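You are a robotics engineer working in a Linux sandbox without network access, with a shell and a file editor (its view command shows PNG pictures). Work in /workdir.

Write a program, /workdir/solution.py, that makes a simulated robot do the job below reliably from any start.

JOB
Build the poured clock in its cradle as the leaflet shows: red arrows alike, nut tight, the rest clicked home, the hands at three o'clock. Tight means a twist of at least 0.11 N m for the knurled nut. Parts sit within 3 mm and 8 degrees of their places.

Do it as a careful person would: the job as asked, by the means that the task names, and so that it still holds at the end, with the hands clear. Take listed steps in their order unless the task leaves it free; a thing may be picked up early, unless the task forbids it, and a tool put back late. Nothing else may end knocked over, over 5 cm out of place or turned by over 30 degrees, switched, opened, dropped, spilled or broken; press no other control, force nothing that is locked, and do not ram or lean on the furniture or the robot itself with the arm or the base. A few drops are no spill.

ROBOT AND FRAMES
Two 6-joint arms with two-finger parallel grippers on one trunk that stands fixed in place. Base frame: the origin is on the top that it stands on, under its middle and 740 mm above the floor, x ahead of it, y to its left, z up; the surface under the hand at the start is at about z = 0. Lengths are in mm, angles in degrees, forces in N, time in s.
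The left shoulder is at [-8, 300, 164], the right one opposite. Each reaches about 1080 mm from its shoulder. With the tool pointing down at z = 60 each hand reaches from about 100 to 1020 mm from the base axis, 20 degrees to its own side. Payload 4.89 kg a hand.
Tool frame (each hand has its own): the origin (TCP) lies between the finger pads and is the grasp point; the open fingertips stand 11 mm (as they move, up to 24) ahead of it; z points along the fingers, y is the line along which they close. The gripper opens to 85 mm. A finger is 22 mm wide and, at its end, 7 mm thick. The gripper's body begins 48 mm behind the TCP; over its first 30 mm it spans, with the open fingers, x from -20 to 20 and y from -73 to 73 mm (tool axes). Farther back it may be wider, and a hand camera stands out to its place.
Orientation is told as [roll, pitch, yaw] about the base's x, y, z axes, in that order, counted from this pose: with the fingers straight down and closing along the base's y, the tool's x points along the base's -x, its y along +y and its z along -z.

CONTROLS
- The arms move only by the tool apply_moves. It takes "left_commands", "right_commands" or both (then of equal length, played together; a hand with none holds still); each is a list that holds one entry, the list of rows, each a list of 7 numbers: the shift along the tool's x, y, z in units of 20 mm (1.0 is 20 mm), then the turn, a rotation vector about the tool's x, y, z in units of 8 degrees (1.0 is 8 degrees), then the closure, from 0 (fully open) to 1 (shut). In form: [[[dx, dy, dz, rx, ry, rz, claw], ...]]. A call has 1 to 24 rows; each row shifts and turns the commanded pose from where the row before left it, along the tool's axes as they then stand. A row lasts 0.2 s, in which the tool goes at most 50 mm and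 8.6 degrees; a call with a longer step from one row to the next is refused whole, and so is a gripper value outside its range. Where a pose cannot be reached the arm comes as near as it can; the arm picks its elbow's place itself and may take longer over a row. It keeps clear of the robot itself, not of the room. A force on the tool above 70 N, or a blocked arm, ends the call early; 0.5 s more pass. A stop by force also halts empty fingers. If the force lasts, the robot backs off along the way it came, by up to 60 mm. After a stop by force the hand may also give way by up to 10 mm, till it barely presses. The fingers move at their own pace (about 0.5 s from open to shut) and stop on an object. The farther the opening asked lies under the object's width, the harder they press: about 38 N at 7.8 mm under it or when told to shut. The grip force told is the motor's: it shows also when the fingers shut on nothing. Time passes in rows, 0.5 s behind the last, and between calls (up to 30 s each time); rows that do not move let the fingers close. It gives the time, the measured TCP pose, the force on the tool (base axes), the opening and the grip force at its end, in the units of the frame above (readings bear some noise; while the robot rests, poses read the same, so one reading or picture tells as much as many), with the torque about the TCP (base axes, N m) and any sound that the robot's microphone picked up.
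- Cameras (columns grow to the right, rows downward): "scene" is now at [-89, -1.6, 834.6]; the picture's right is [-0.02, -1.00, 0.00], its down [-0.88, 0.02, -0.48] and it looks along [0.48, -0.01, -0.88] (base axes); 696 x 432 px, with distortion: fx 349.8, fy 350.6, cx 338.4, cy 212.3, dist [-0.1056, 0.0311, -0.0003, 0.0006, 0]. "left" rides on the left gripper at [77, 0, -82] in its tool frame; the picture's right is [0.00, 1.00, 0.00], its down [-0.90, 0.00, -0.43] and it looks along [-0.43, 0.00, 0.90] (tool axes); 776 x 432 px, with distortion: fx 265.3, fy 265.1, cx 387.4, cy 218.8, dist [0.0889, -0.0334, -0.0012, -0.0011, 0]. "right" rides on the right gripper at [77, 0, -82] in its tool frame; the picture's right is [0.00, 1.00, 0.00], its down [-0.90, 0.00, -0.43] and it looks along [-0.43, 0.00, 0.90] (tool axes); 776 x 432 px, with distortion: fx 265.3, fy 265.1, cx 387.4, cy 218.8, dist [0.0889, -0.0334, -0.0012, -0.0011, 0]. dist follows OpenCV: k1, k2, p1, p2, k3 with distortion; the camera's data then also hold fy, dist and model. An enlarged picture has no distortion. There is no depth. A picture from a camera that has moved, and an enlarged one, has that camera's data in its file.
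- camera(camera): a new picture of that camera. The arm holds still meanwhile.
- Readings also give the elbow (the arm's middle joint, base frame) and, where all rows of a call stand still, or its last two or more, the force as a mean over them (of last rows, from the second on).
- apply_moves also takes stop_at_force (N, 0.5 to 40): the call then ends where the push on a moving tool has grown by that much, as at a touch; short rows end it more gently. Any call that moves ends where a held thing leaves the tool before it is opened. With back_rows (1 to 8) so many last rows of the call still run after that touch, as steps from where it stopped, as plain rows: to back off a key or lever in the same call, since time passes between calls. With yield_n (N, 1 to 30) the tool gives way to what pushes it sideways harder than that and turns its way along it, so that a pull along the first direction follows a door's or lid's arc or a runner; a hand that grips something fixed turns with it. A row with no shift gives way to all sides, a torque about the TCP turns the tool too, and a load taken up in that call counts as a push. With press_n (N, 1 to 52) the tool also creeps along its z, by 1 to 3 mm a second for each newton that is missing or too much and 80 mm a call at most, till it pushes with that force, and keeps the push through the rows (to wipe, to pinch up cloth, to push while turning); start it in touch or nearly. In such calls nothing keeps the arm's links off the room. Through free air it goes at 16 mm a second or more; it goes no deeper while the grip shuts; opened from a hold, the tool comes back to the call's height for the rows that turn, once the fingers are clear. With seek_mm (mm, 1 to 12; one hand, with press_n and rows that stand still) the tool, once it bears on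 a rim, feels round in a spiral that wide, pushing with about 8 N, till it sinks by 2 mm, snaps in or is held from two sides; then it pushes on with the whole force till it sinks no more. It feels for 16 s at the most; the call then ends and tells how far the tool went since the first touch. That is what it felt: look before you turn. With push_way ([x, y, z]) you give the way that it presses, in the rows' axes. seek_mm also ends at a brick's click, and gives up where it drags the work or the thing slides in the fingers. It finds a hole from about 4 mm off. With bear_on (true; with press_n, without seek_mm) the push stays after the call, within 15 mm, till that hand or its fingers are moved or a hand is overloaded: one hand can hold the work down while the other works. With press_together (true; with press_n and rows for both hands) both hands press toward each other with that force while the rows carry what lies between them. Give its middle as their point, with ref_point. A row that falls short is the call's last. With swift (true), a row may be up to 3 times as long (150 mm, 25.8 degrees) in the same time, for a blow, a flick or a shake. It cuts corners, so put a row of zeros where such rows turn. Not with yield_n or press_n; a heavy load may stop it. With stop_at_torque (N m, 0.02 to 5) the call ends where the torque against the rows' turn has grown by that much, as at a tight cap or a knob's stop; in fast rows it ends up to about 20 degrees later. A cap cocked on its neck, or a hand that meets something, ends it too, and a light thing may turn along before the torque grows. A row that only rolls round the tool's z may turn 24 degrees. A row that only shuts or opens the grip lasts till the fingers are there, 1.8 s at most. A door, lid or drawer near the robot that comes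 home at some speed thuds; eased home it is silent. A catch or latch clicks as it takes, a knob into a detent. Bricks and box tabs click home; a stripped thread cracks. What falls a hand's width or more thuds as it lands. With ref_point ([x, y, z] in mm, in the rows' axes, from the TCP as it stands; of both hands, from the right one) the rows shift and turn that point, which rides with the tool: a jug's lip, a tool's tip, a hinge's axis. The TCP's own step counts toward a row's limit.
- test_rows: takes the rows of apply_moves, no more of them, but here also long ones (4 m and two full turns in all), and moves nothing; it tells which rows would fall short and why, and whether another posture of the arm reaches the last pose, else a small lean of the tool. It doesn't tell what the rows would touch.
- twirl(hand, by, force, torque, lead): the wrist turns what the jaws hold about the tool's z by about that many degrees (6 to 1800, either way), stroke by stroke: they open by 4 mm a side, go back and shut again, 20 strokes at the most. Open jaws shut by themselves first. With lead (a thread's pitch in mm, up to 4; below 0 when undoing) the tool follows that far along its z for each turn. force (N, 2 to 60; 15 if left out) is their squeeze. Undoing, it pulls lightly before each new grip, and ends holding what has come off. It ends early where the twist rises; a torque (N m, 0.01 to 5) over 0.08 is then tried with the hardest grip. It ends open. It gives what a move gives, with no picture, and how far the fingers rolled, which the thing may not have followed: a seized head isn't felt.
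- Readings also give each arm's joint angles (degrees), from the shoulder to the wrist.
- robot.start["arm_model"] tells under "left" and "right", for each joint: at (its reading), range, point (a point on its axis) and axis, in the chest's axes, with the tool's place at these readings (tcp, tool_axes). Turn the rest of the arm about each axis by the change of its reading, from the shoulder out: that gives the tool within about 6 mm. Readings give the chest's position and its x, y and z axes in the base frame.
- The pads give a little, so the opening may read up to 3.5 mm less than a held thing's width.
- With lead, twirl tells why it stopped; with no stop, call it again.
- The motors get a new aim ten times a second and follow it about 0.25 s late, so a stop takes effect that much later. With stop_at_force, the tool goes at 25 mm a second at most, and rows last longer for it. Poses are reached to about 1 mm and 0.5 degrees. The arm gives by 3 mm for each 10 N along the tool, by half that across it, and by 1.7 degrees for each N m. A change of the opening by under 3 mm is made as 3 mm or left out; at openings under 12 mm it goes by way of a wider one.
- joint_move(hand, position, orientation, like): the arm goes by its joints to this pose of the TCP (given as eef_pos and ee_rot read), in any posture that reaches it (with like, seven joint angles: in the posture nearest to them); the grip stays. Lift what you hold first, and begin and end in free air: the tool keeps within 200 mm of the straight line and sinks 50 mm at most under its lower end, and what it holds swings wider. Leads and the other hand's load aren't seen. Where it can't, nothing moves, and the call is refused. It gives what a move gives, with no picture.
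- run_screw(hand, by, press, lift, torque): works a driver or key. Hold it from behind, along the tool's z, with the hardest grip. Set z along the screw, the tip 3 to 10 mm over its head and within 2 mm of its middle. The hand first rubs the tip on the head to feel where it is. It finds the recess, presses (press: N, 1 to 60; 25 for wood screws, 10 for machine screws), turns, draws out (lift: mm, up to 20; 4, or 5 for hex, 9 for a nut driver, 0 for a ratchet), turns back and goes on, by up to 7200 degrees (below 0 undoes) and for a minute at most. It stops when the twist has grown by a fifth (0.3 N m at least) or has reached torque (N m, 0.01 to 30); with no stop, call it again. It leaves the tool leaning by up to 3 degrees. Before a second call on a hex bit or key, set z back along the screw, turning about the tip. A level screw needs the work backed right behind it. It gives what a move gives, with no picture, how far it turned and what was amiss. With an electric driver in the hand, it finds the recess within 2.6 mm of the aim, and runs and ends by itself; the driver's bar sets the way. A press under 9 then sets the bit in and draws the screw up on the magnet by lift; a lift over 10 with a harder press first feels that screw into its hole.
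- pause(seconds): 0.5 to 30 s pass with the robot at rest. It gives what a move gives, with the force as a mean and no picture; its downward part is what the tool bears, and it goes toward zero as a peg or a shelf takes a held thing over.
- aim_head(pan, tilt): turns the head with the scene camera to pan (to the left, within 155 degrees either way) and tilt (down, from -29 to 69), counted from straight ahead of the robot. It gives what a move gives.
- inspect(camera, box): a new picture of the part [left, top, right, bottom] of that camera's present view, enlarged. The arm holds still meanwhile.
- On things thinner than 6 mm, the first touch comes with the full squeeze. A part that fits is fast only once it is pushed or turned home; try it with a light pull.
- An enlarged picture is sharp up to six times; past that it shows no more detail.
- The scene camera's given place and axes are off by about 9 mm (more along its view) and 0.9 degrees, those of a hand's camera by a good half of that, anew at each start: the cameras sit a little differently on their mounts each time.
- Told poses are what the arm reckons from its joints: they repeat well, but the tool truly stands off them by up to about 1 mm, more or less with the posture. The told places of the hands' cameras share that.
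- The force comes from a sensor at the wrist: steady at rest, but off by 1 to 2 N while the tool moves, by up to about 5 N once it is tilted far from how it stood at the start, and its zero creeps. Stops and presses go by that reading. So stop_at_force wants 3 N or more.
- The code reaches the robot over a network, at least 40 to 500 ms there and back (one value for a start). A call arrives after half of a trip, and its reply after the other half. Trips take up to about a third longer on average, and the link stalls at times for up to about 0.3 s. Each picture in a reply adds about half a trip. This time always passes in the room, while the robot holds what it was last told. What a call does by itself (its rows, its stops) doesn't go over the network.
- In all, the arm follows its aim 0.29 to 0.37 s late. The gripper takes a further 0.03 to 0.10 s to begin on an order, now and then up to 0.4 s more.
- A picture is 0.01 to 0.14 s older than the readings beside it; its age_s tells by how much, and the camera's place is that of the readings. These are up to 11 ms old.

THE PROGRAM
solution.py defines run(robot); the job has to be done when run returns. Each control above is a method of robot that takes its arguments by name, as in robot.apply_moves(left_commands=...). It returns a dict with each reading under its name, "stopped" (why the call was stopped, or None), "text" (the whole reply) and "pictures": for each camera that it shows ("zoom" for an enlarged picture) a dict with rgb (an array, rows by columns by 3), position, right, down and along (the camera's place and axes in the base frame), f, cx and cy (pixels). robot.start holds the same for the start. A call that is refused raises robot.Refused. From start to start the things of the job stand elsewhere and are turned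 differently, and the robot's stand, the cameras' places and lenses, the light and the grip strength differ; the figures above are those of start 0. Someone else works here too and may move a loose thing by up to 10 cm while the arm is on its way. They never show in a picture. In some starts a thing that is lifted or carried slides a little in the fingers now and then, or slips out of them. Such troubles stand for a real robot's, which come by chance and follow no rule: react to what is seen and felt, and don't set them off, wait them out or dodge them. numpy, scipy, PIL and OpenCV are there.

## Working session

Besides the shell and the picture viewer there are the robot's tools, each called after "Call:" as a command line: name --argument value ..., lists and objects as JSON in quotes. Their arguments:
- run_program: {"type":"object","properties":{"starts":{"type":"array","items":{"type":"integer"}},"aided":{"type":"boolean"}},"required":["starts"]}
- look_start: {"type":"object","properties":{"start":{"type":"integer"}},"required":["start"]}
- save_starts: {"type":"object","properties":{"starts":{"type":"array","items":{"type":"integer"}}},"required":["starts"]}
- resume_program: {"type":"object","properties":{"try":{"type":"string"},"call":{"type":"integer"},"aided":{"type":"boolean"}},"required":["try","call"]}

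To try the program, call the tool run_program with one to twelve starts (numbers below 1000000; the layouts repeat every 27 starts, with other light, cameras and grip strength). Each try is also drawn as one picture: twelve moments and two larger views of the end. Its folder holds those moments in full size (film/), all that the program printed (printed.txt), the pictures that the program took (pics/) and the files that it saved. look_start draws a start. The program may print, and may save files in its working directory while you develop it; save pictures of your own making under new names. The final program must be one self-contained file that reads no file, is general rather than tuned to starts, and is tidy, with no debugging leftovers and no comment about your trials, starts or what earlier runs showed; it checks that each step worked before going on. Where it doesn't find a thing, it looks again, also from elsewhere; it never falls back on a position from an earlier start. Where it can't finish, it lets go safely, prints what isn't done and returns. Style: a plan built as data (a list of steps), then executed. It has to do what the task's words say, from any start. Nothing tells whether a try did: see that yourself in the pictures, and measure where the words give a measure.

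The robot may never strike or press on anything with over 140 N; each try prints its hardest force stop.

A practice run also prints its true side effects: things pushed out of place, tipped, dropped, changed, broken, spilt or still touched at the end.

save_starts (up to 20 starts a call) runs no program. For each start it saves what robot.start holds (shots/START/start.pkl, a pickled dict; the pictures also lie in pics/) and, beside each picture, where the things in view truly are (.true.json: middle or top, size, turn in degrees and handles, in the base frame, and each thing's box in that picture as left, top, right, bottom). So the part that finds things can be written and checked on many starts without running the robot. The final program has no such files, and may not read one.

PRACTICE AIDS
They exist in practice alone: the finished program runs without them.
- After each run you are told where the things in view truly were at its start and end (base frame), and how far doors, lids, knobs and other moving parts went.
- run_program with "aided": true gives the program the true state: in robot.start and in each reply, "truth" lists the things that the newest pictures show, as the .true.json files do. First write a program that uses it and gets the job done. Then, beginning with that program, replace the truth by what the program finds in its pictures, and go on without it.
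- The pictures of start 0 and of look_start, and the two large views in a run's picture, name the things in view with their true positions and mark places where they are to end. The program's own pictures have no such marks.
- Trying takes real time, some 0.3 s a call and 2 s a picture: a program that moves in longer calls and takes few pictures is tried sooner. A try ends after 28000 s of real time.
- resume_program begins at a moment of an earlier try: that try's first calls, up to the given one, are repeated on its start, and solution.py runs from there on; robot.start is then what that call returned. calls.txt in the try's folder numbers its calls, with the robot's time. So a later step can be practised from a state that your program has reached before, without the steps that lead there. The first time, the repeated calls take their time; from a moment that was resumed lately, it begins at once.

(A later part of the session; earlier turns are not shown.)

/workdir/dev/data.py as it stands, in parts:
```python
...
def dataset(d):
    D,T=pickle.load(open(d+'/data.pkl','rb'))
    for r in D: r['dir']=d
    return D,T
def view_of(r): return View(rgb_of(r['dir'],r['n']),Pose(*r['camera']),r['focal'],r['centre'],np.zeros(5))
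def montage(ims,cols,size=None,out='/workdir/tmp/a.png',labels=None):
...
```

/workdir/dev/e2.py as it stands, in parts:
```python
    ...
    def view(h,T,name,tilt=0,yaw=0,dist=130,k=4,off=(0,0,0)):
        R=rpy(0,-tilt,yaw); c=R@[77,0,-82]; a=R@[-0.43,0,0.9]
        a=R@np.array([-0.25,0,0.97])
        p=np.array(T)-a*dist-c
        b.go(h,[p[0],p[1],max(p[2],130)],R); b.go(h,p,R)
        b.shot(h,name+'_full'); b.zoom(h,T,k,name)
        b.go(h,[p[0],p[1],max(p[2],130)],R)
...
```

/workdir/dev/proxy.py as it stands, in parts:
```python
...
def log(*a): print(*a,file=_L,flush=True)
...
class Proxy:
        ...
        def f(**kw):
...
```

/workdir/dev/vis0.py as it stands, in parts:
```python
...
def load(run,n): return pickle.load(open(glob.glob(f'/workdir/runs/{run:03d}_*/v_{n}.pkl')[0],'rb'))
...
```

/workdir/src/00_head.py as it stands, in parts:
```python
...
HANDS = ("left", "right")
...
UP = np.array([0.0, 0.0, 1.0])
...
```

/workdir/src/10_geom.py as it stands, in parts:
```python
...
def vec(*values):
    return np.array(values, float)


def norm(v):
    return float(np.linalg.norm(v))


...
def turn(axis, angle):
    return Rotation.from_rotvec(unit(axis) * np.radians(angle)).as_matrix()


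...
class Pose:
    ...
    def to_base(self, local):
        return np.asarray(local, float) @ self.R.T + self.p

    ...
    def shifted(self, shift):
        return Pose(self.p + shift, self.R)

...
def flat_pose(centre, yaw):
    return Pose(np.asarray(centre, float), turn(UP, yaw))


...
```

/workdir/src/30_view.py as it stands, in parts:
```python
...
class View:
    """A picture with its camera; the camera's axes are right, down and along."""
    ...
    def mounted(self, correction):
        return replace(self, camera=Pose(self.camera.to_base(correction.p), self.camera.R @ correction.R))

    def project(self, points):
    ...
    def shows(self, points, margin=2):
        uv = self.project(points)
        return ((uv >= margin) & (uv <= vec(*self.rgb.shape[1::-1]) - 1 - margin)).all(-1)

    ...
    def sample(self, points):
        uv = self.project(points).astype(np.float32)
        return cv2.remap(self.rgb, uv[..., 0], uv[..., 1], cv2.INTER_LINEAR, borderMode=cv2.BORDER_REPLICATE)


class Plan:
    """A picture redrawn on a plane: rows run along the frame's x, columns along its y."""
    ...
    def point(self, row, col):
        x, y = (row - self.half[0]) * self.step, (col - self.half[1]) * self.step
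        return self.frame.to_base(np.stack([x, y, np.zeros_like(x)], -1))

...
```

Call:
run_program --starts '[0,1,5,9,11,16,20,22]' --aided true

```text
start 0: the program ran to its end; ended at 167 s after 139 calls; force stops 0; side effects: none; picture: runs/011_start0/film.png
truly, at the start (base frame, mm): clock movement middle [157.0, 144.0, 28.0], turned -74.0 degrees; poured clock face middle [344.0, 283.0, 65.0], turned -11.0 degrees; dial washer middle [360.0, -265.0, 14.0], turned -90.0 degrees; knurled nut middle [352.0, -312.0, 4.0], turned -61.0 degrees; large hour marker middle [408.0, -332.0, 8.0], turned -133.0 degrees; large hour marker middle [106.0, 6.0, 8.0], turned 92.0 degrees; large hour marker middle [109.0, -186.0, 8.0], turned -10.0 degrees; large hour marker middle [306.0, -119.0, 8.0], turned 106.0 degrees; small hour marker middle [52.0, -119.0, 7.0], turned -35.0 degrees; small hour marker middle [297.0, -48.0, 16.0], turned -110.0 degrees; small hour marker middle [158.0, -154.0, 7.0], turned -91.0 degrees; small hour marker middle [191.0, -95.0, 7.0], turned 126.0 degrees; small hour marker middle [362.0, -397.0, 7.0], turned 146.0 degrees; small hour marker middle [461.0, -187.0, 7.0], turned -142.0 degrees; small hour marker middle [457.0, -31.0, 7.0], turned 172.0 degrees; small hour marker middle [306.0, -367.0, 7.0], turned 0.0 degrees
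truly, at the end (base frame, mm): clock movement middle [157.0, 144.0, 28.0], turned -74.0 degrees; poured clock face middle [344.0, 283.0, 65.0], turned -11.0 degrees; dial washer middle [360.0, -265.0, 14.0], turned -90.0 degrees; knurled nut middle [352.0, -312.0, 4.0], turned -61.0 degrees; large hour marker middle [408.0, -332.0, 8.0], turned -133.0 degrees; large hour marker middle [106.0, 6.0, 8.0], turned 92.0 degrees; large hour marker middle [109.0, -186.0, 8.0], turned -10.0 degrees; large hour marker middle [306.0, -119.0, 8.0], turned 106.0 degrees; small hour marker middle [52.0, -119.0, 7.0], turned -35.0 degrees; small hour marker middle [297.0, -48.0, 16.0], turned -110.0 degrees; small hour marker middle [158.0, -154.0, 7.0], turned -91.0 degrees; small hour marker middle [191.0, -95.0, 7.0], turned 126.0 degrees; small hour marker middle [362.0, -397.0, 7.0], turned 146.0 degrees; small hour marker middle [461.0, -187.0, 7.0], turned -142.0 degrees; small hour marker middle [457.0, -31.0, 7.0], turned 172.0 degrees; small hour marker middle [306.0, -367.0, 7.0], turned 0.0 degrees
real 125 s

start 1: the program ran to its end; ended at 183 s after 136 calls; force stops 0; side effects: none; picture: runs/011_start1/film.png
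truly, at the start (base frame, mm): clock movement middle [214.0, 264.0, 28.0], turned 114.0 degrees; poured clock face middle [425.0, 372.0, 65.0], turned -40.0 degrees; dial washer middle [410.0, -165.0, 14.0], turned -90.0 degrees; knurled nut middle [188.0, -199.0, 4.0], turned 172.0 degrees; large hour marker middle [168.0, 73.0, 8.0], turned 171.0 degrees; large hour marker middle [513.0, -130.0, 8.0], turned 60.0 degrees; large hour marker middle [429.0, -342.0, 8.0], turned 143.0 degrees; large hour marker middle [241.0, -161.0, 9.0], turned -90.0 degrees; small hour marker middle [501.0, 22.0, 7.0], turned -179.0 degrees; small hour marker middle [139.0, -191.0, 7.0], turned -60.0 degrees; small hour marker middle [330.0, 3.0, 7.0], turned 150.0 degrees; small hour marker middle [438.0, -230.0, 7.0], turned 38.0 degrees; small hour marker middle [327.0, -199.0, 6.0], turned 47.0 degrees; small hour marker middle [409.0, 127.0, 16.0], turned 93.0 degrees; small hour marker middle [362.0, 168.0, 16.0], turned -138.0 degrees; short hour hand middle [410.0, -80.0, 15.0], turned -90.0 degrees
truly, at the end (base frame, mm): clock movement middle [214.0, 264.0, 28.0], turned 114.0 degrees; poured clock face middle [425.0, 372.0, 65.0], turned -40.0 degrees; dial washer middle [410.0, -165.0, 14.0], turned -90.0 degrees; knurled nut middle [188.0, -199.0, 4.0], turned 172.0 degrees; large hour marker middle [168.0, 73.0, 8.0], turned 171.0 degrees; large hour marker middle [513.0, -130.0, 8.0], turned 60.0 degrees; large hour marker middle [429.0, -342.0, 8.0], turned 143.0 degrees; large hour marker middle [241.0, -161.0, 9.0], turned -90.0 degrees; small hour marker middle [218.0, 137.0, 7.0], turned 2.0 degrees; small hour marker middle [501.0, 22.0, 7.0], turned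 -179.0 degrees; small hour marker middle [139.0, -191.0, 7.0], turned -60.0 degrees; small hour marker middle [330.0, 3.0, 7.0], turned 150.0 degrees; small hour marker middle [438.0, -230.0, 7.0], turned 38.0 degrees; small hour marker middle [327.0, -199.0, 6.0], turned 47.0 degrees; small hour marker middle [409.0, 127.0, 16.0], turned 93.0 degrees; small hour marker middle [362.0, 168.0, 16.0], turned -138.0 degrees
real 126 s

start 5: the program ran to its end; ended at 152 s after 134 calls; force stops 0; side effects: none; picture: runs/011_start5/film.png
truly, at the start (base frame, mm): clock movement middle [208.0, 44.0, 28.0], turned -91.0 degrees; poured clock face middle [321.0, 261.0, 65.0], turned -60.0 degrees; dial washer middle [422.0, -320.0, 12.0], turned -102.0 degrees; knurled nut middle [365.0, -475.0, 4.0], turned 54.0 degrees; large hour marker middle [142.0, 37.0, 8.0], turned -27.0 degrees; large hour marker middle [475.0, -121.0, 8.0], turned 6.0 degrees; large hour marker middle [369.0, 7.0, 17.0], turned 139.0 degrees; large hour marker middle [368.0, -96.0, 17.0], turned 159.0 degrees; small hour marker middle [420.0, 121.0, 7.0], turned -114.0 degrees; small hour marker middle [360.0, -169.0, 7.0], turned -168.0 degrees; small hour marker middle [180.0, -157.0, 7.0], turned -164.0 degrees; small hour marker middle [504.0, -41.0, 7.0], turned 162.0 degrees; small hour marker middle [509.0, -162.0, 7.0], turned 116.0 degrees; small hour marker middle [126.0, -198.0, 7.0], turned 30.0 degrees; small hour marker middle [143.0, -244.0, 7.0], turned 77.0 degrees; small hour marker middle [276.0, 139.0, 7.0], turned -60.0 degrees
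truly, at the end (base frame, mm): clock movement middle [208.0, 44.0, 28.0], turned -91.0 degrees; poured clock face middle [321.0, 261.0, 65.0], turned -60.0 degrees; dial washer middle [422.0, -320.0, 12.0], turned -102.0 degrees; knurled nut middle [365.0, -475.0, 4.0], turned 54.0 degrees; large hour marker middle [142.0, 37.0, 8.0], turned -27.0 degrees; large hour marker middle [475.0, -121.0, 8.0], turned 6.0 degrees; large hour marker middle [369.0, 7.0, 17.0], turned 139.0 degrees; large hour marker middle [368.0, -96.0, 17.0], turned 159.0 degrees; small hour marker middle [420.0, 121.0, 7.0], turned -114.0 degrees; small hour marker middle [360.0, -169.0, 7.0], turned -168.0 degrees; small hour marker middle [180.0, -157.0, 7.0], turned -164.0 degrees; small hour marker middle [504.0, -41.0, 7.0], turned 162.0 degrees; small hour marker middle [509.0, -162.0, 7.0], turned 116.0 degrees; small hour marker middle [126.0, -198.0, 7.0], turned 30.0 degrees; small hour marker middle [143.0, -244.0, 7.0], turned 77.0 degrees; small hour marker middle [276.0, 139.0, 7.0], turned -60.0 degrees
real 107 s

start 9: the program ran to its end; ended at 168 s after 136 calls; force stops 0; side effects: none; picture: runs/011_start9/film.png
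truly, at the start (base frame, mm): clock movement middle [136.0, 210.0, 28.0], turned -15.0 degrees; poured clock face middle [395.0, 228.0, 65.0], turned -13.0 degrees; dial washer middle [431.0, -272.0, 10.0], turned -107.0 degrees; knurled nut middle [334.0, -448.0, 4.0], turned -160.0 degrees; large hour marker middle [340.0, -298.0, 7.0], turned -176.0 degrees; large hour marker middle [383.0, -360.0, 8.0], turned 44.0 degrees; large hour marker middle [252.0, 82.0, 8.0], turned -73.0 degrees; large hour marker middle [392.0, 70.0, 17.0], turned -117.0 degrees; small hour marker middle [540.0, -199.0, 7.0], turned -91.0 degrees; small hour marker middle [243.0, -70.0, 7.0], turned 68.0 degrees; small hour marker middle [487.0, -47.0, 7.0], turned -134.0 degrees; small hour marker middle [496.0, 129.0, 7.0], turned -3.0 degrees; small hour marker middle [502.0, 91.0, 7.0], turned 36.0 degrees; small hour marker middle [200.0, -90.0, 7.0], turned 98.0 degrees; small hour marker middle [482.0, -102.0, 7.0], turned -108.0 degrees; small hour marker middle [233.0, 141.0, 7.0], turned -96.0 degrees
truly, at the end (base frame, mm): clock movement middle [136.0, 210.0, 28.0], turned -15.0 degrees; poured clock face middle [395.0, 228.0, 65.0], turned -13.0 degrees; dial washer middle [431.0, -272.0, 10.0], turned -107.0 degrees; knurled nut middle [334.0, -448.0, 4.0], turned -160.0 degrees; large hour marker middle [340.0, -298.0, 7.0], turned -176.0 degrees; large hour marker middle [383.0, -360.0, 8.0], turned 44.0 degrees; large hour marker middle [252.0, 82.0, 8.0], turned -73.0 degrees; large hour marker middle [392.0, 70.0, 17.0], turned -117.0 degrees; small hour marker middle [540.0, -199.0, 7.0], turned -91.0 degrees; small hour marker middle [243.0, -70.0,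 7.0], turned 68.0 degrees; small hour marker middle [487.0, -47.0, 7.0], turned -134.0 degrees; small hour marker middle [496.0, 129.0, 7.0], turned -3.0 degrees; small hour marker middle [502.0, 91.0, 7.0], turned 36.0 degrees; small hour marker middle [200.0, -90.0, 7.0], turned 98.0 degrees; small hour marker middle [482.0, -102.0, 7.0], turned -108.0 degrees; small hour marker middle [233.0, 141.0, 7.0], turned -96.0 degrees
real 117 s

start 11: the program ran to its end; ended at 188 s after 139 calls; force stops 0; side effects: none; picture: runs/011_start11/film.png
truly, at the start (base frame, mm): clock movement middle [180.0, 348.0, 28.0], turned 155.0 degrees; poured clock face middle [381.0, 339.0, 65.0], turned -38.0 degrees; dial washer middle [433.0, -164.0, 10.0], turned -99.0 degrees; knurled nut middle [244.0, -126.0, 4.0], turned 18.0 degrees; large hour marker middle [387.0, -351.0, 8.0], turned -6.0 degrees; large hour marker middle [100.0, 122.0, 8.0], turned -71.0 degrees; large hour marker middle [253.0, 8.0, 8.0], turned -18.0 degrees; large hour marker middle [398.0, -237.0, 8.0], turned 51.0 degrees; small hour marker middle [190.0, 89.0, 7.0], turned 142.0 degrees; small hour marker middle [498.0, -85.0, 6.0], turned -24.0 degrees; small hour marker middle [361.0, 153.0, 16.0], turned -81.0 degrees; small hour marker middle [464.0, 196.0, 7.0], turned 177.0 degrees; small hour marker middle [92.0, -132.0, 7.0], turned -76.0 degrees; small hour marker middle [181.0, -43.0, 7.0], turned -158.0 degrees; small hour marker middle [402.0, -278.0, 7.0], turned 75.0 degrees; short hour hand middle [410.0, -80.0, 15.0], turned -90.0 degrees
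truly, at the end (base frame, mm): clock movement middle [180.0, 348.0, 28.0], turned 155.0 degrees; poured clock face middle [381.0, 339.0, 65.0], turned -38.0 degrees; dial washer middle [433.0, -164.0, 10.0], turned -99.0 degrees; knurled nut middle [244.0, -126.0, 4.0], turned 18.0 degrees; large hour marker middle [387.0, -351.0, 8.0], turned -6.0 degrees; large hour marker middle [100.0, 122.0, 8.0], turned -71.0 degrees; large hour marker middle [253.0, 8.0, 8.0], turned -18.0 degrees; large hour marker middle [398.0, -237.0, 8.0], turned 51.0 degrees; small hour marker middle [190.0, 89.0, 7.0], turned 142.0 degrees; small hour marker middle [498.0, -85.0, 6.0], turned -24.0 degrees; small hour marker middle [361.0, 153.0, 16.0], turned -81.0 degrees; small hour marker middle [464.0, 196.0, 7.0], turned 177.0 degrees; small hour marker middle [92.0, -132.0, 7.0], turned -76.0 degrees; small hour marker middle [181.0, -43.0, 7.0], turned -158.0 degrees; small hour marker middle [402.0, -278.0, 7.0], turned 75.0 degrees; small hour marker middle [224.0, 75.0, 7.0], turned 83.0 degrees
real 126 s

start 16: the program ran to its end; ended at 202 s after 135 calls; force stops 0; side effects: none; picture: runs/011_start16/film.png
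truly, at the start (base frame, mm): poured clock face middle [416.0, 399.0, 65.0], turned -34.0 degrees; dial washer middle [430.0, -69.0, 11.0], turned -100.0 degrees; knurled nut middle [466.0, -124.0, 4.0], turned -41.0 degrees; large hour marker middle [214.0, 137.0, 8.0], turned -161.0 degrees; large hour marker middle [105.0, -27.0, 8.0], turned -28.0 degrees; large hour marker middle [403.0, 88.0, 8.0], turned 99.0 degrees; large hour marker middle [434.0, 222.0, 17.0], turned -121.0 degrees; small hour marker middle [459.0, -272.0, 7.0], turned 24.0 degrees; small hour marker middle [381.0, 142.0, 16.0], turned 19.0 degrees; small hour marker middle [244.0, -155.0, 8.0], turned -158.0 degrees; small hour marker middle [162.0, -15.0, 7.0], turned 173.0 degrees; small hour marker middle [301.0, 77.0, 6.0], turned -95.0 degrees; small hour marker middle [254.0, -250.0, 7.0], turned 164.0 degrees; small hour marker middle [120.0, 98.0, 7.0], turned -57.0 degrees; small hour marker middle [226.0, -43.0, 7.0], turned 61.0 degrees; short hour hand middle [410.0, 20.0, 15.0], turned -90.0 degrees
truly, at the end (base frame, mm): clock movement middle [199.0, 365.0, 28.0], turned -168.0 degrees; poured clock face middle [416.0, 399.0, 65.0], turned -34.0 degrees; dial washer middle [430.0, -69.0, 11.0], turned -100.0 degrees; knurled nut middle [466.0, -124.0, 4.0], turned -41.0 degrees; large hour marker middle [214.0, 137.0, 8.0], turned -161.0 degrees; large hour marker middle [105.0, -27.0, 8.0], turned -28.0 degrees; large hour marker middle [403.0, 88.0, 8.0], turned 99.0 degrees; large hour marker middle [434.0, 222.0, 17.0], turned -121.0 degrees; small hour marker middle [459.0, -272.0, 7.0], turned 24.0 degrees; small hour marker middle [381.0, 142.0, 16.0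], turned 19.0 degrees; small hour marker middle [244.0, -155.0, 8.0], turned -158.0 degrees; small hour marker middle [162.0, -15.0, 7.0], turned 173.0 degrees; small hour marker middle [301.0, 77.0, 6.0], turned -95.0 degrees; small hour marker middle [254.0, -250.0, 7.0], turned 164.0 degrees; small hour marker middle [120.0, 98.0, 7.0], turned -57.0 degrees; small hour marker middle [226.0, -43.0, 7.0], turned 61.0 degrees
real 135 s

start 20: the program ran to its end; ended at 158 s after 142 calls; force stops 0; side effects: none; picture: runs/011_start20/film.png
truly, at the start (base frame, mm): clock movement middle [67.0, 160.0, 28.0], turned 7.0 degrees; poured clock face middle [321.0, 253.0, 65.0], turned -18.0 degrees; dial washer middle [310.0, -265.0, 14.0], turned -90.0 degrees; knurled nut middle [367.0, -373.0, 4.0], turned 158.0 degrees; large hour marker middle [244.0, -36.0, 17.0], turned 92.0 degrees; large hour marker middle [70.0, -79.0, 8.0], turned 153.0 degrees; large hour marker middle [95.0, -215.0, 8.0], turned 48.0 degrees; large hour marker middle [396.0, 132.0, 8.0], turned -122.0 degrees; small hour marker middle [112.0, -57.0, 7.0], turned -172.0 degrees; small hour marker middle [397.0, 45.0, 7.0], turned -114.0 degrees; small hour marker middle [389.0, -9.0, 7.0], turned -56.0 degrees; small hour marker middle [297.0, 121.0, 8.0], turned 91.0 degrees; small hour marker middle [268.0, 67.0, 16.0], turned -45.0 degrees; small hour marker middle [371.0, -81.0, 7.0], turned -164.0 degrees; small hour marker middle [182.0, 1.0, 16.0], turned 40.0 degrees; small hour marker middle [218.0, 176.0, 7.0], turned 58.0 degrees
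truly, at the end (base frame, mm): clock movement middle [67.0, 160.0, 28.0], turned 7.0 degrees; poured clock face middle [321.0, 253.0, 65.0], turned -18.0 degrees; dial washer middle [310.0, -265.0, 14.0], turned -90.0 degrees; knurled nut middle [367.0, -373.0, 4.0], turned 158.0 degrees; large hour marker middle [244.0, -36.0, 17.0], turned 92.0 degrees; large hour marker middle [70.0, -79.0, 8.0], turned 153.0 degrees; large hour marker middle [95.0, -215.0, 8.0], turned 48.0 degrees; large hour marker middle [396.0, 132.0, 8.0], turned -122.0 degrees; small hour marker middle [112.0, -57.0, 7.0], turned -172.0 degrees; small hour marker middle [397.0, 45.0, 7.0], turned -114.0 degrees; small hour marker middle [389.0, -9.0, 7.0], turned -56.0 degrees; small hour marker middle [297.0, 121.0, 8.0], turned 91.0 degrees; small hour marker middle [268.0, 67.0, 16.0], turned -45.0 degrees; small hour marker middle [371.0, -81.0, 7.0], turned -164.0 degrees; small hour marker middle [182.0, 1.0, 16.0], turned 40.0 degrees; small hour marker middle [218.0, 176.0, 7.0], turned 58.0 degrees
real 113 s

start 22: the program ran to its end; ended at 184 s after 138 calls; force stops 0; side effects: none; picture: runs/011_start22/film.png
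truly, at the start (base frame, mm): clock movement middle [187.0, 288.0, 28.0], turned 135.0 degrees; poured clock face middle [396.0, 519.0, 65.0], turned -41.0 degrees; dial washer middle [410.0, -65.0, 14.0], turned -90.0 degrees; knurled nut middle [55.0, 84.0, 4.0], turned 112.0 degrees; large hour marker middle [200.0, 190.0, 8.0], turned 48.0 degrees; large hour marker middle [107.0, 109.0, 8.0], turned -86.0 degrees; large hour marker middle [437.0, -134.0, 8.0], turned 103.0 degrees; large hour marker middle [404.0, 98.0, 8.0], turned -142.0 degrees; small hour marker middle [267.0, -163.0, 11.0], turned -22.0 degrees; small hour marker middle [207.0, 94.0, 7.0], turned 21.0 degrees; small hour marker middle [250.0, 177.0, 7.0], turned 19.0 degrees; small hour marker middle [495.0, 260.0, 7.0], turned 107.0 degrees; small hour marker middle [366.0, -145.0, 7.0], turned -41.0 degrees; small hour marker middle [303.0, 185.0, 16.0], turned 119.0 degrees; small hour marker middle [286.0, 115.0, 7.0], turned 165.0 degrees; small hour marker middle [239.0, 128.0, 7.0], turned -157.0 degrees
truly, at the end (base frame, mm): clock movement middle [187.0, 288.0, 28.0], turned 135.0 degrees; poured clock face middle [396.0, 519.0, 65.0], turned -41.0 degrees; dial washer middle [410.0, -65.0, 14.0], turned -90.0 degrees; knurled nut middle [55.0, 84.0, 4.0], turned 112.0 degrees; large hour marker middle [200.0, 190.0, 8.0], turned 48.0 degrees; large hour marker middle [107.0, 109.0, 8.0], turned -86.0 degrees; large hour marker middle [437.0, -134.0, 8.0], turned 103.0 degrees; large hour marker middle [404.0, 98.0, 8.0], turned -142.0 degrees; small hour marker middle [267.0, -163.0, 11.0], turned -22.0 degrees; small hour marker middle [207.0, 94.0, 7.0], turned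 21.0 degrees; small hour marker middle [250.0, 177.0, 7.0], turned 19.0 degrees; small hour marker middle [495.0, 260.0, 7.0], turned 107.0 degrees; small hour marker middle [366.0, -145.0, 7.0], turned -41.0 degrees; small hour marker middle [303.0, 185.0, 16.0], turned 119.0 degrees; small hour marker middle [286.0, 115.0, 7.0], turned 165.0 degrees; small hour marker middle [239.0, 128.0, 7.0], turned -157.0 degrees
real 127 s
```

```bash
cd /workdir
cat >> dev/data.py <<'E'
SETS=['/workdir/runs/'+s for s in '011_start0 011_start1 011_start5 011_start9 011_start11 011_start16 011_start20 011_start22 010_start6 010_start12 010_start17 009_start2'.split()]
E
cat > tmp/t.py <<'E'
exec(open('/workdir/dev/data.py').read())
ims=[]
for d in SETS:
    D,T=dataset(d)
    r=[r for r in D if r['tag']=='scene2'][0]
    ims.append(view_of(r).rgb)
print(ims[0].shape)
montage(ims,3,(520,322),labels=[d[-10:] for d in SETS])
E
python3 tmp/t.py
```

```text
(434, 696, 3)
```

View /workdir/tmp/a.png

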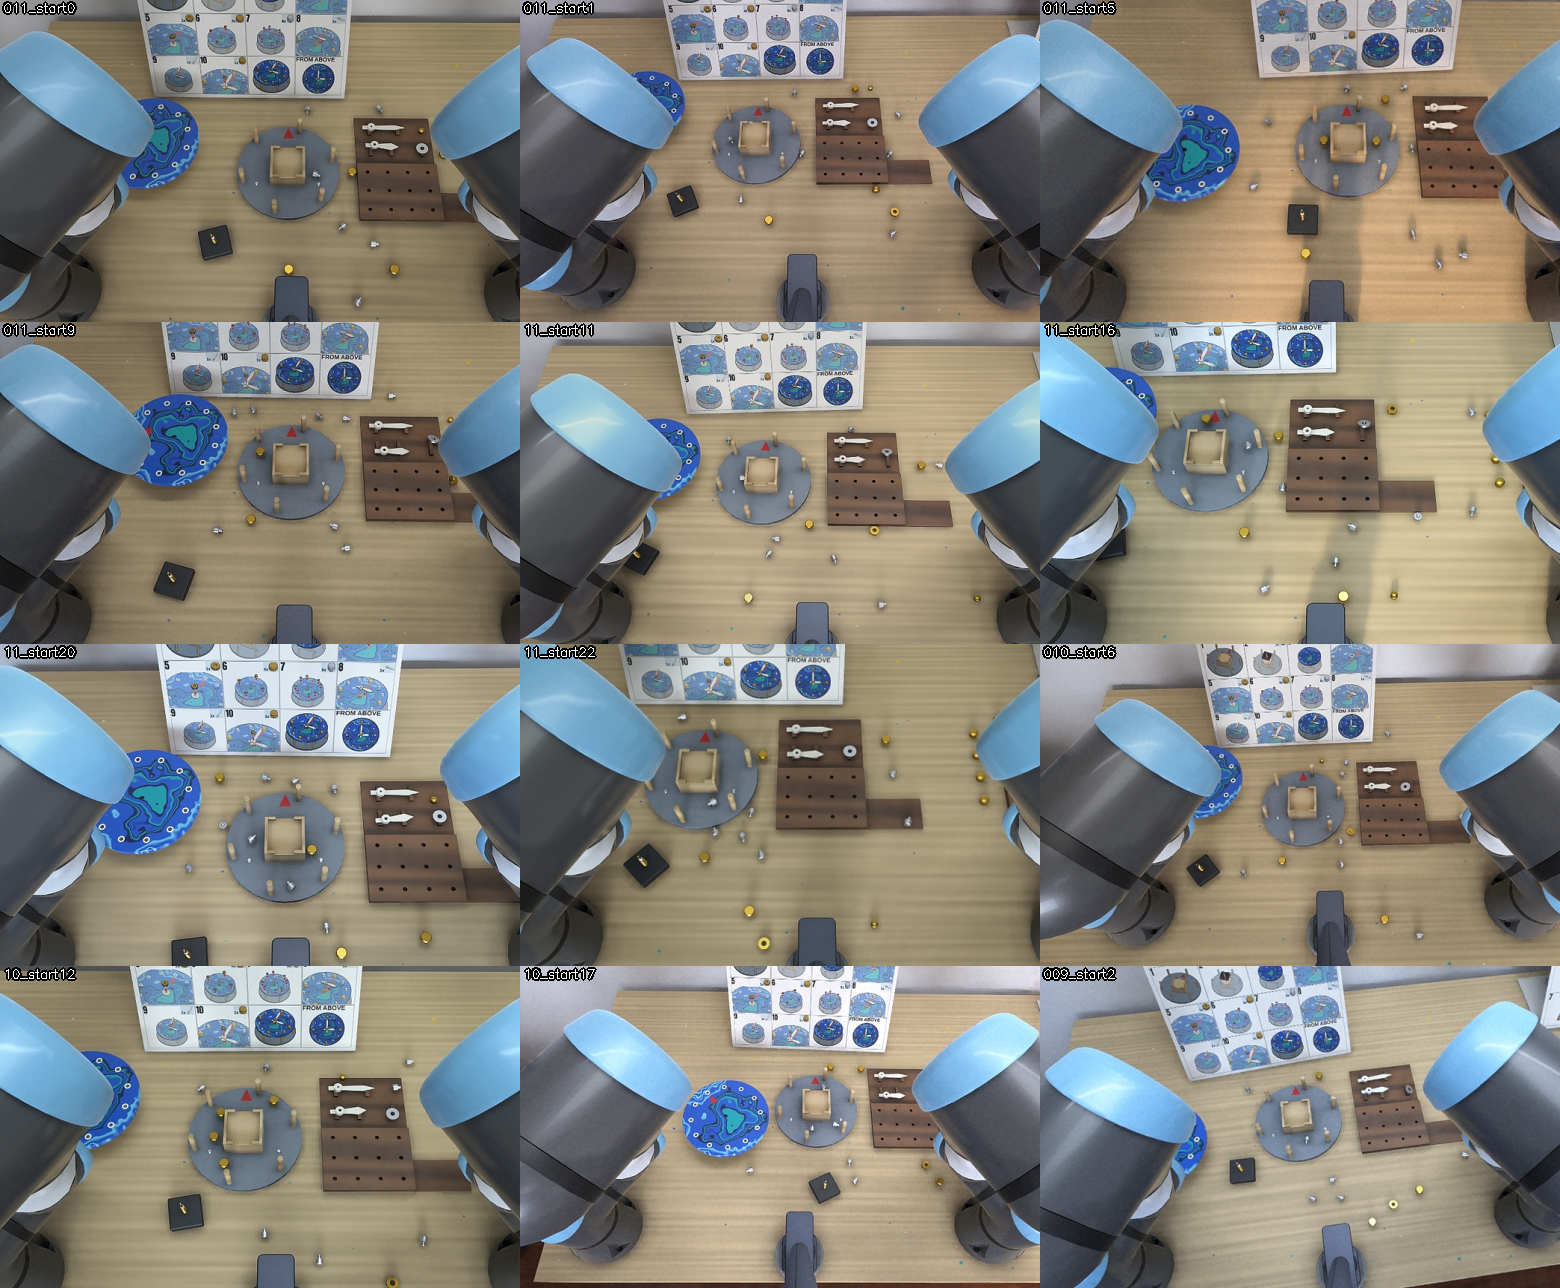

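```bash
cd /workdir; cat > tmp/t.py <<'E'
exec(open('/workdir/dev/data.py').read())
ims=[]
for d in SETS[:4]:
    D,T=dataset(d)
    R=[r for r in D if r['tag']=='rack']
    print(len(R))
    for r in R[0:10:4]: ims.append(view_of(r).rgb)
print(ims[0].shape)
montage(ims,3,(520,290))
E
python3 tmp/t.py
```

```text
8
10
8
10
(436, 776, 3)
```

View /workdir/tmp/a.png

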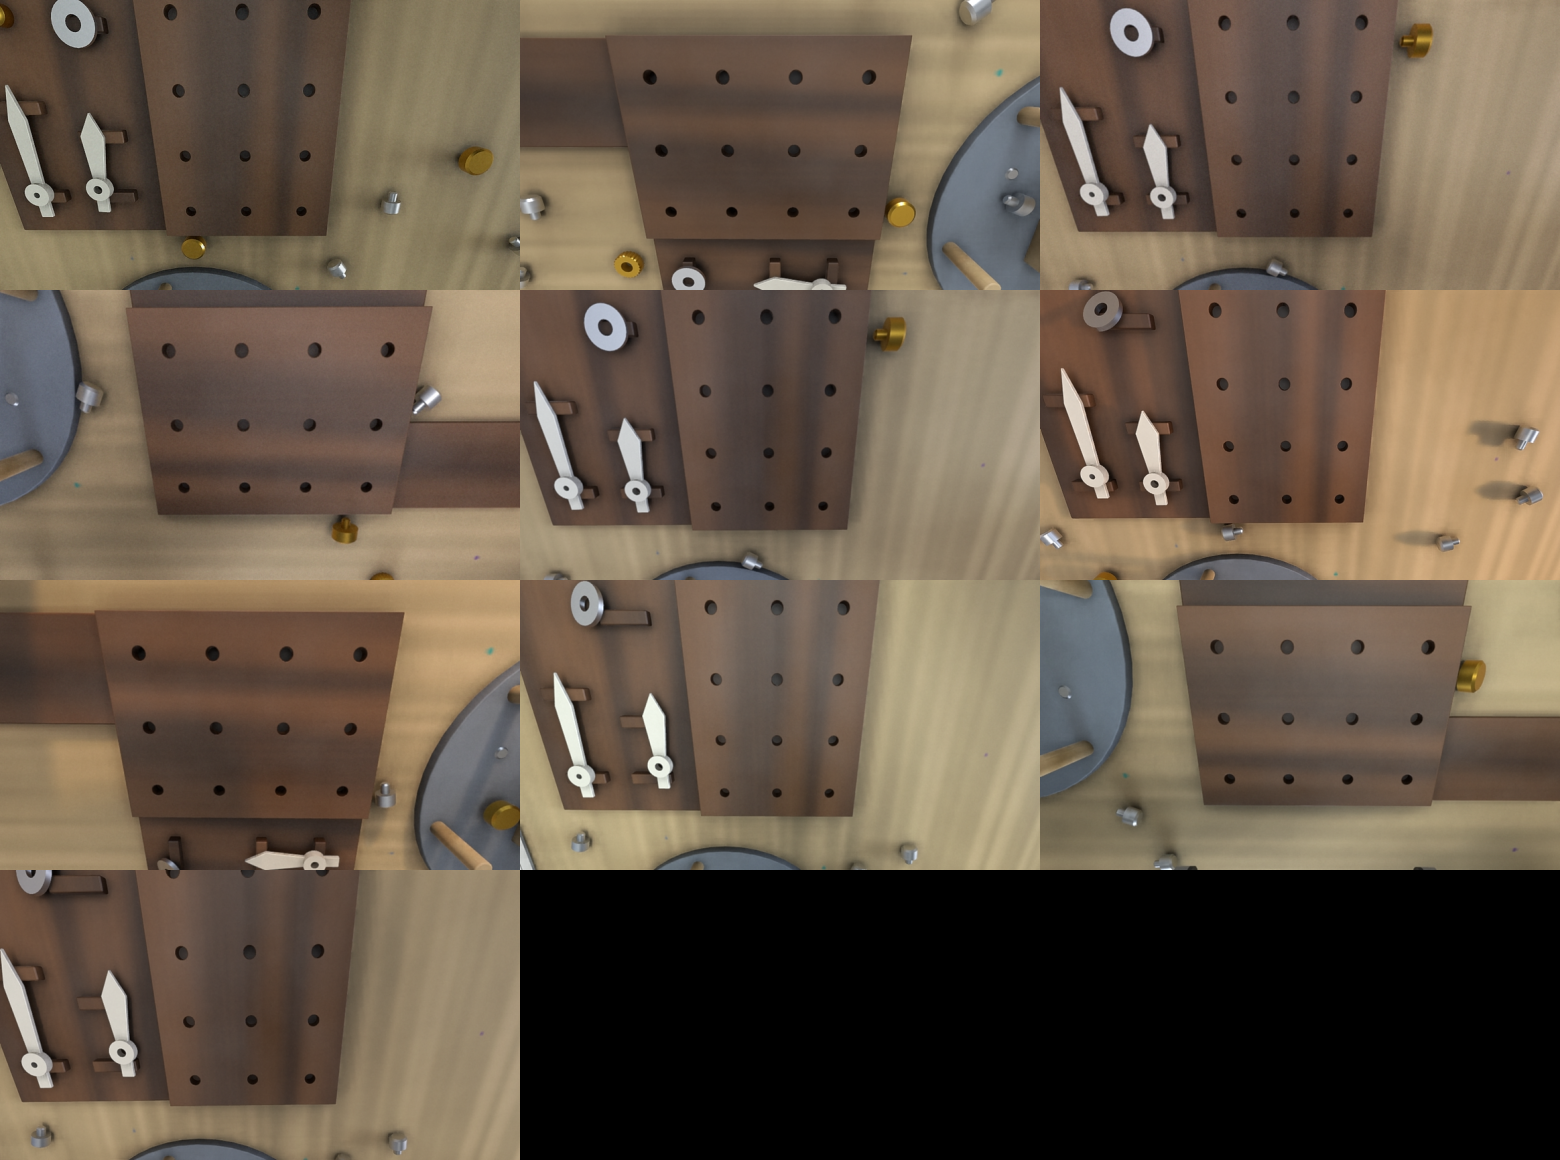

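```bash
cd /workdir; cat > src/32_fit.py <<'E'
# ---------------------------------------------------------------- measuring in pictures

def shades(rgb):
    """Logarithmic brightness, so that contrast does not depend on the light."""
    return np.log(np.asarray(rgb, np.float32) + 6.0)


def circle(radius, count=36):
    angles = np.linspace(0, 2 * np.pi, count, endpoint=False)
    return radius * np.stack([np.cos(angles), np.sin(angles), np.zeros(count)], 1)


def disc_mean(image, radius, hole=0.0):
    reach = np.arange(-np.ceil(radius), np.ceil(radius) + 1)
    distance = np.hypot(*np.meshgrid(reach, reach))
    kernel = np.clip(radius + 0.5 - distance, 0, 1) * (np.clip(distance - hole + 0.5, 0, 1) if hole else 1)
    return cv2.filter2D(image, -1, (kernel / kernel.sum()).astype(np.float32), borderType=cv2.BORDER_REPLICATE)


def round_edges(plan, image, radius):
    """For each place, how much of a circle round it gets brighter outwards (1 all of it, -1 the reverse)."""
    image = cv2.GaussianBlur(image, (0, 0), 0.8)
    slopes = np.gradient(image / plan.step)
    length = np.hypot(*slopes) + 0.04
    reach = np.arange(-np.ceil(radius / plan.step) - 2, np.ceil(radius / plan.step) + 3)
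    offsets = np.meshgrid(reach, reach, indexing="ij")
    distance = np.hypot(*offsets) + 1e-6
    ring = np.clip(1.2 - np.abs(distance - radius / plan.step), 0, 1)
    return plan.seen * sum(cv2.filter2D(slope / length, -1, (ring * offset / distance / ring.sum()).astype(np.float32))
                           for slope, offset in zip(slopes, offsets))


def match_pattern(plan, response, pattern, yaws):
    """The pose at which a pattern of points gathers most of a response, and the mean that it gathers."""
    best = (-np.inf, None)
    for yaw in yaws:
        total = np.zeros_like(response)
        for dx, dy, _ in pattern @ turn(UP, yaw).T / plan.step:
            total += cv2.warpAffine(response, np.float32([[1, 0, -dy], [0, 1, -dx]]), response.shape[::-1])
        peak = np.unravel_index(total.argmax(), total.shape)
        if total[peak] > best[0]:
            best = (total[peak], Pose(plan.point(*peak), plan.frame.R @ turn(UP, yaw)))
    return best[1], best[0] / len(pattern)


def fit_circle(view, frame, radius, sign, reach, tone=lambda rgb: shades(rgb).mean(-1)):
    """Centre and radius of a circular edge in a frame's plane, and the share of it that shows.

    The tone rises outwards where sign is 1 and falls where it is -1.
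    """
    rays = circle(1.0, 48) @ frame.R.T
    centre, share = frame.p, 0.0
    for span in (reach, reach / 2):
        steps = np.linspace(radius - span, radius + span, 41)
        points = centre + rays[:, None] * steps[:, None]
        slope = sign * np.diff(cv2.GaussianBlur(tone(view.sample(points)), (0, 0), 1.5, sigmaY=0.6), axis=1)
        peak = slope.max(1, keepdims=True)
        weight = np.clip(slope - 0.6 * peak, 0, None) * (np.abs(np.arange(40) - slope.argmax(1)[:, None]) < 7) + 1e-9
        found = weight @ (steps[1:] + steps[:-1]) / 2 / weight.sum(1)
        good = view.shows(points).all(1) & (peak[:, 0] > max(0.2 * np.median(peak), 0.002))
        if good.sum() < 12:
            return centre, radius, 0.0
        terms = np.column_stack([rays @ frame.R[:, :2], np.ones(48)])[good]
        fit = least_squares(lambda x: terms @ x - found[good], vec(0, 0, radius), loss="cauchy", f_scale=reach / 12)
        centre, radius, share = centre + frame.R[:, :2] @ fit.x[:2], fit.x[2], np.sum(np.abs(fit.fun) < reach / 6) / 48
    return centre, radius, share


E
cat > tmp/t.py <<'E'
exec(open('/workdir/dev/data.py').read())
import time
RACK_HOLES=np.array([(x,y,0.) for x in (-40,0,40) for y in (-60,-20,20,60)])
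out={}
for d in SETS:
    D,T=dataset(d)
    v=view_of([r for r in D if r['tag']=='scene2'][0])
    t=time.time()
    pl=Plan(v,flat_pose(vec(300,-100,14),0),(220,380),1.4)
    resp=round_edges(pl,shades(pl.rgb).mean(-1),3.5)
    P,s=match_pattern(pl,resp,RACK_HOLES,range(-10,11,2))
    print(d[-10:],P.p.round(),round(P.yaw),round(s,2),round(time.time()-t,2),end=' | ')
    obs=[]
    for r in D:
        if r['tag']!='rack': continue
        v=view_of(r)
        pl=Plan(v,P,(80,100),0.7)
        Q,s=match_pattern(pl,round_edges(pl,shades(pl.rgb).mean(-1),3.5),RACK_HOLES,range(-4,5,1))
        F=[fit_circle(v,Pose(h,Q.R),3.5,1,1.8) for h in Q.to_base(RACK_HOLES)]
        ok=[i for i,f in enumerate(F) if f[2]>0.6]
        print(len(ok),'%.2f'%np.mean([F[i][1] for i in ok]),end=' ')
        obs.append((r['cam'],replace(v,rgb=None),RACK_HOLES[ok],v.project(np.array([F[i][0] for i in ok]))))
    print()
    out[d]=(P.p,P.yaw,[(h,(v.camera.p,v.camera.R,v.focal,v.centre),a,b) for h,v,a,b in obs])
pickle.dump(out,open('/workdir/tmp/rackobs.pkl','wb'))
E
python3 tmp/t.py
```

```text
011_start0 [ 258. -222.   14.] 0 0.81 0.09 | 12 3.69 12 3.67 12 3.69 12 3.55 12 3.57 12 3.60 12 3.59 12 3.63 
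011_start1 [ 332. -108.   14.] 0 0.8 0.08 | 12 3.49 12 3.30 11 3.29 11 3.36 12 3.47 12 3.48 12 3.48 12 3.49 12 3.49 12 3.52 
011_start5 [ 310. -260.   14.] 0 0.77 0.08 | 9 3.31 7 3.38 8 2.91 12 3.52 12 3.56 12 3.58 12 3.58 12 3.61 
011_start9 [ 310. -219.   14.] 0 0.81 0.08 | 7 3.27 5 3.15 6 2.94 7 3.16 6 3.19 7 3.66 7 3.51 5 3.38 6 3.66 5 3.64 
11_start11 [ 290. -125.   14.] 0 0.84 0.08 | 12 3.69 12 3.64 12 3.69 12 3.60 12 3.68 12 3.62 12 3.61 12 3.62 12 3.62 12 3.68 
11_start16 [334.  -3.  14.] 0 0.73 0.08 | 12 3.41 12 3.37 11 3.16 12 3.26 12 3.09 12 3.34 11 3.34 12 3.38 12 3.32 12 3.03 
11_start20 [ 206. -209.   14.] 0 0.84 0.08 | 12 3.54 12 3.50 12 3.54 9 3.41 9 3.27 10 3.27 8 3.45 7 3.47 
11_start22 [342. -20.  14.] 0 0.78 0.08 | 12 3.52 12 3.51 12 3.52 12 3.42 12 3.53 12 3.58 11 3.55 9 3.64 9 3.54 12 3.64 
010_start6 [ 285. -170.   14.] 2 0.81 0.08 | 9 3.62 12 3.65 12 3.66 12 3.55 12 3.65 12 3.54 12 3.54 12 3.57 12 3.54 12 3.61 
10_start12 [ 264. -139.   14.] 0 0.84 0.08 | 12 3.50 12 3.44 12 3.46 12 3.35 12 3.49 12 3.50 9 3.55 12 3.62 11 3.57 9 3.69 
10_start17 [ 332. -248.   14.] 0 0.73 0.08 | 8 3.07 5 3.03 10 3.11 12 3.53 12 3.49 9 3.51 12 3.56 12 3.57 
009_start2 [ 306. -146.   14.] 0 0.69 0.08 | 12 3.49 12 3.37 12 3.47 11 3.53 12 3.42 12 3.21 8 2.77 6 3.08 9 2.92 6 3.07 12 3.09 6 3.29 9 3.19 
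```

```bash
cd /workdir; cat >> src/32_fit.py <<'E'
def peak_near(plan, response, point, reach):
    near = np.linalg.norm(plan.points - point, axis=-1) < reach
    return plan.points[np.unravel_index(np.where(near, response, -np.inf).argmax(), response.shape)]


E
cat > tmp/t.py <<'E'
exec(open('/workdir/dev/data.py').read())
import time
RACK_HOLES=np.array([(x,y,0.) for x in (-40,0,40) for y in (-60,-20,20,60)])
out={}
for d in SETS:
    D,T=dataset(d)
    v=view_of([r for r in D if r['tag']=='scene2'][0])
    pl=Plan(v,flat_pose(vec(300,-100,14),0),(220,380),1.4)
    resp=round_edges(pl,shades(pl.rgb).mean(-1),3.5)
    P,s=match_pattern(pl,resp,RACK_HOLES,range(-10,11,2))
    print(d[-10:],end=' | ')
    obs=[]
    for r in D:
        if r['tag']!='rack': continue
        v=view_of(r)
        pl=Plan(v,P,(80,100),0.7)
        resp=round_edges(pl,shades(pl.rgb).mean(-1),3.5)
        Q,s=match_pattern(pl,cv2.dilate(resp,np.ones((7,7))),RACK_HOLES,range(-4,5,2))
        F=[fit_circle(v,Pose(peak_near(pl,resp,h,7),Q.R),3.5,1,1.6) for h in Q.to_base(RACK_HOLES)]
        ok=[i for i,f in enumerate(F) if f[2]>0.7 and abs(f[1]-3.5)<0.4]
        print(len(ok),'%.2f'%np.mean([F[i][1] for i in ok]),end=' ')
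        obs.append((r['cam'],replace(v,rgb=None),RACK_HOLES[ok],v.project(np.array([F[i][0] for i in ok]))))
    print()
    out[d]=(P.p,P.yaw,[(h,(v.camera.p,v.camera.R,v.focal,v.centre),a,b) for h,v,a,b in obs])
pickle.dump(out,open('/workdir/tmp/rackobs.pkl','wb'))
E
python3 tmp/t.py
cat > tmp/t2.py <<'E'
exec(open('/workdir/dev/data.py').read())
np.set_printoptions(suppress=True,linewidth=200,precision=2)
out=pickle.load(open('/workdir/tmp/rackobs.pkl','rb'))
def corr(x): return Pose(x[:3],Rotation.from_rotvec(x[3:],degrees=True).as_matrix())
for d,(p,yaw,obs) in out.items():
    line=d[-10:]
    for h in HANDS:
        O=[(View(None,Pose(c[0],c[1]),c[2],c[3],np.zeros(5)),a,b) for hh,c,a,b in obs if hh==h]
        def res(x,prior=True):
            rack=flat_pose(x[6:9],x[9]); r=[]
            for k,(v,a,b) in enumerate(O):
                w=v.mounted(corr(x[:6])); w=replace(w,camera=w.camera.shifted(x[10+3*k:13+3*k]))
                r.append((w.project(rack.to_base(a))-b).ravel()/0.25)
            if prior: r+= [x[:3]/4,x[3:6]/0.5,[(x[8]-14)/1.0],x[10:]/0.3]
            return np.concatenate(r)
        f=least_squares(res,np.r_[np.zeros(6),p,yaw,np.zeros(3*len(O))],loss='soft_l1')
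        sd=np.sqrt(np.diag(np.linalg.inv(f.jac.T@f.jac)))
        print(line,h[0],len(O),'corr',f.x[:6],'rack',f.x[6:10],'px %.2f'%(0.25*res(f.x,False).std()),'shift %.2f'%f.x[10:].std(), 'sd',sd[:4] if h=='left' else '')
E
python3 tmp/t2.py
```

```text
011_start0 | 12 3.69 12 3.67 12 3.68 12 3.54 12 3.57 12 3.60 12 3.58 12 3.62 
011_start1 | 12 3.49 12 3.43 12 3.46 10 3.40 12 3.47 12 3.47 12 3.48 12 3.49 12 3.48 12 3.52 
011_start5 | 12 3.49 12 3.44 12 3.47 12 3.52 12 3.56 12 3.57 12 3.57 12 3.60 
011_start9 | 12 3.42 12 3.36 12 3.39 10 3.34 12 3.40 10 3.73 10 3.76 11 3.80 8 3.75 7 3.79 
11_start11 | 12 3.69 12 3.64 12 3.69 12 3.59 12 3.67 12 3.61 12 3.60 12 3.61 12 3.61 12 3.68 
11_start16 | 12 3.42 11 3.39 12 3.38 9 3.35 12 3.40 10 3.39 12 3.33 12 3.39 12 3.33 12 3.39 
11_start20 | 12 3.54 12 3.50 12 3.54 12 3.51 12 3.54 12 3.57 12 3.54 12 3.62 
11_start22 | 9 3.50 12 3.51 12 3.51 12 3.42 12 3.53 12 3.59 12 3.64 12 3.64 9 3.54 12 3.68 
010_start6 | 9 3.62 12 3.64 12 3.66 12 3.55 12 3.65 12 3.54 12 3.54 12 3.56 12 3.53 12 3.60 
10_start12 | 12 3.49 12 3.44 12 3.45 11 3.37 12 3.49 12 3.62 12 3.65 12 3.63 12 3.62 12 3.69 
10_start17 | 12 3.47 12 3.44 12 3.46 12 3.53 12 3.49 12 3.54 12 3.55 12 3.57 
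009_start2 | 12 3.48 10 3.42 12 3.46 11 3.52 12 3.42 6 3.43 12 3.42 11 3.40 11 3.38 12 3.37 12 3.37 12 3.31 9 3.38 
011_start0 l 3 corr [ 5.8  -2.76  0.95 -0.53 -0.32  0.06] rack [ 265.06 -209.95   14.11    0.05] px 0.08 shift 0.14 sd [0.45 0.54 0.75 0.1 ]
011_start0 r 5 corr [ 2.75 -1.61 -0.01 -0.11 -0.25 -0.1 ] rack [ 264.4  -209.56   13.8    -0.21] px 0.09 shift 0.12 sd 
011_start1 l 5 corr [-0.73 -0.45 -5.85 -0.11 -0.21 -0.09] rack [ 315.21 -109.28   13.94    0.26] px 0.12 shift 0.12 sd [0.39 0.47 0.7  0.09]
011_start1 r 5 corr [ 1.24 -2.87 -4.8   0.15  0.17  0.2 ] rack [ 315.18 -110.23   13.98    0.25] px 0.11 shift 0.12 sd 
011_start5 l 3 corr [ 3.8   1.25 -9.57 -0.32  0.37  0.22] rack [ 314.89 -259.84   13.61    0.17] px 0.08 shift 0.07 sd [0.49 0.6  0.8  0.11]
011_start5 r 5 corr [-3.92  0.25  1.72  0.06 -0.06 -0.25] rack [ 314.9  -259.93   14.09   -0.18] px 0.10 shift 0.14 sd 
011_start9 l 5 corr [ -1.66   1.06 -11.59   0.21  -0.27  -0.25] rack [ 315.03 -210.15   13.36    0.05] px 0.11 shift 0.09 sd [0.41 0.52 0.79 0.1 ]
011_start9 r 5 corr [ 0.98  1.25 11.04  0.06 -0.13  0.13] rack [ 315.35 -210.16   14.24    0.49] px 0.10 shift 0.11 sd 
11_start11 l 5 corr [ 2.88 -1.42 -0.73 -0.63  0.04 -0.12] rack [ 314.49 -109.94   13.89   -0.07] px 0.10 shift 0.08 sd [0.35 0.44 0.69 0.08]
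11_start11 r 5 corr [ 3.47 -1.01  3.98  0.73  0.22 -0.14] rack [ 314.51 -110.07   13.41    0.1 ] px 0.13 shift 0.12 sd 
11_start16 l 5 corr [ 0.88 -3.18 -6.39 -0.46  0.15  0.06] rack [315.05 -10.03  13.76   0.51] px 0.11 shift 0.11 sd [0.38 0.49 0.71 0.1 ]
11_start16 r 5 corr [ 0.99  6.48 -3.36  0.45  0.37  0.18] rack [314.96 -10.41  13.84  -0.02] px 0.15 shift 0.06 sd 
11_start20 l 3 corr [-0.23 -1.24 -0.16 -0.12  0.13 -0.19] rack [ 214.59 -209.79   13.45    0.02] px 0.12 shift 0.11 sd [0.48 0.6  0.87 0.11]
11_start20 r 5 corr [-1.26 -2.96  7.7   0.13  0.07  0.15] rack [ 215.05 -209.33   14.26    0.06] px 0.13 shift 0.13 sd 
11_start22 l 5 corr [2.31 5.14 0.5  0.   0.2  0.5 ] rack [314.46  -9.83  13.72   0.16] px 0.11 shift 0.12 sd [0.34 0.46 0.71 0.09]
11_start22 r 5 corr [ 2.57  1.88  7.25 -0.19 -0.25 -0.65] rack [314.84 -10.25  14.05  -0.08] px 0.10 shift 0.07 sd 
010_start6 l 5 corr [-4.27  6.83  6.21  0.18  0.27 -0.19] rack [ 264.59 -160.2    13.74   -0.25] px 0.10 shift 0.12 sd [0.33 0.46 0.73 0.09]
010_start6 r 5 corr [ 1.66 -0.97  1.85  0.29 -0.87 -0.38] rack [ 264.85 -160.03   13.96    0.14] px 0.09 shift 0.13 sd 
10_start12 l 5 corr [ 5.4  -1.38 -1.31 -0.13  0.09 -0.  ] rack [ 265.32 -159.99   13.76   -0.27] px 0.14 shift 0.11 sd [0.37 0.47 0.71 0.09]
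10_start12 r 5 corr [-1.58 -2.74  6.32  0.54 -0.03  0.06] rack [ 265.02 -159.85   13.92   -0.14] px 0.13 shift 0.13 sd 
10_start17 l 3 corr [ 1.55  7.78 -7.48  0.13  0.37  0.06] rack [ 314.76 -260.07   13.62   -0.03] px 0.10 shift 0.08 sd [0.5  0.61 0.8  0.12]
10_start17 r 5 corr [ 1.14 -4.64 -7.55 -0.03 -0.33 -0.72] rack [ 314.48 -260.47   13.68   -0.  ] px 0.10 shift 0.09 sd 
009_start2 l 6 corr [ 1.42  0.32 -3.19  0.7   0.05  0.03] rack [ 315.34 -159.49   13.68   -0.44] px 0.11 shift 0.17 sd [0.47 0.56 0.78 0.09]
009_start2 r 7 corr [  3.59  -1.86 -12.73  -0.47  -0.16   0.17] rack [ 314.73 -159.86   13.62   -0.2 ] px 0.11 shift 0.16 sd 
```

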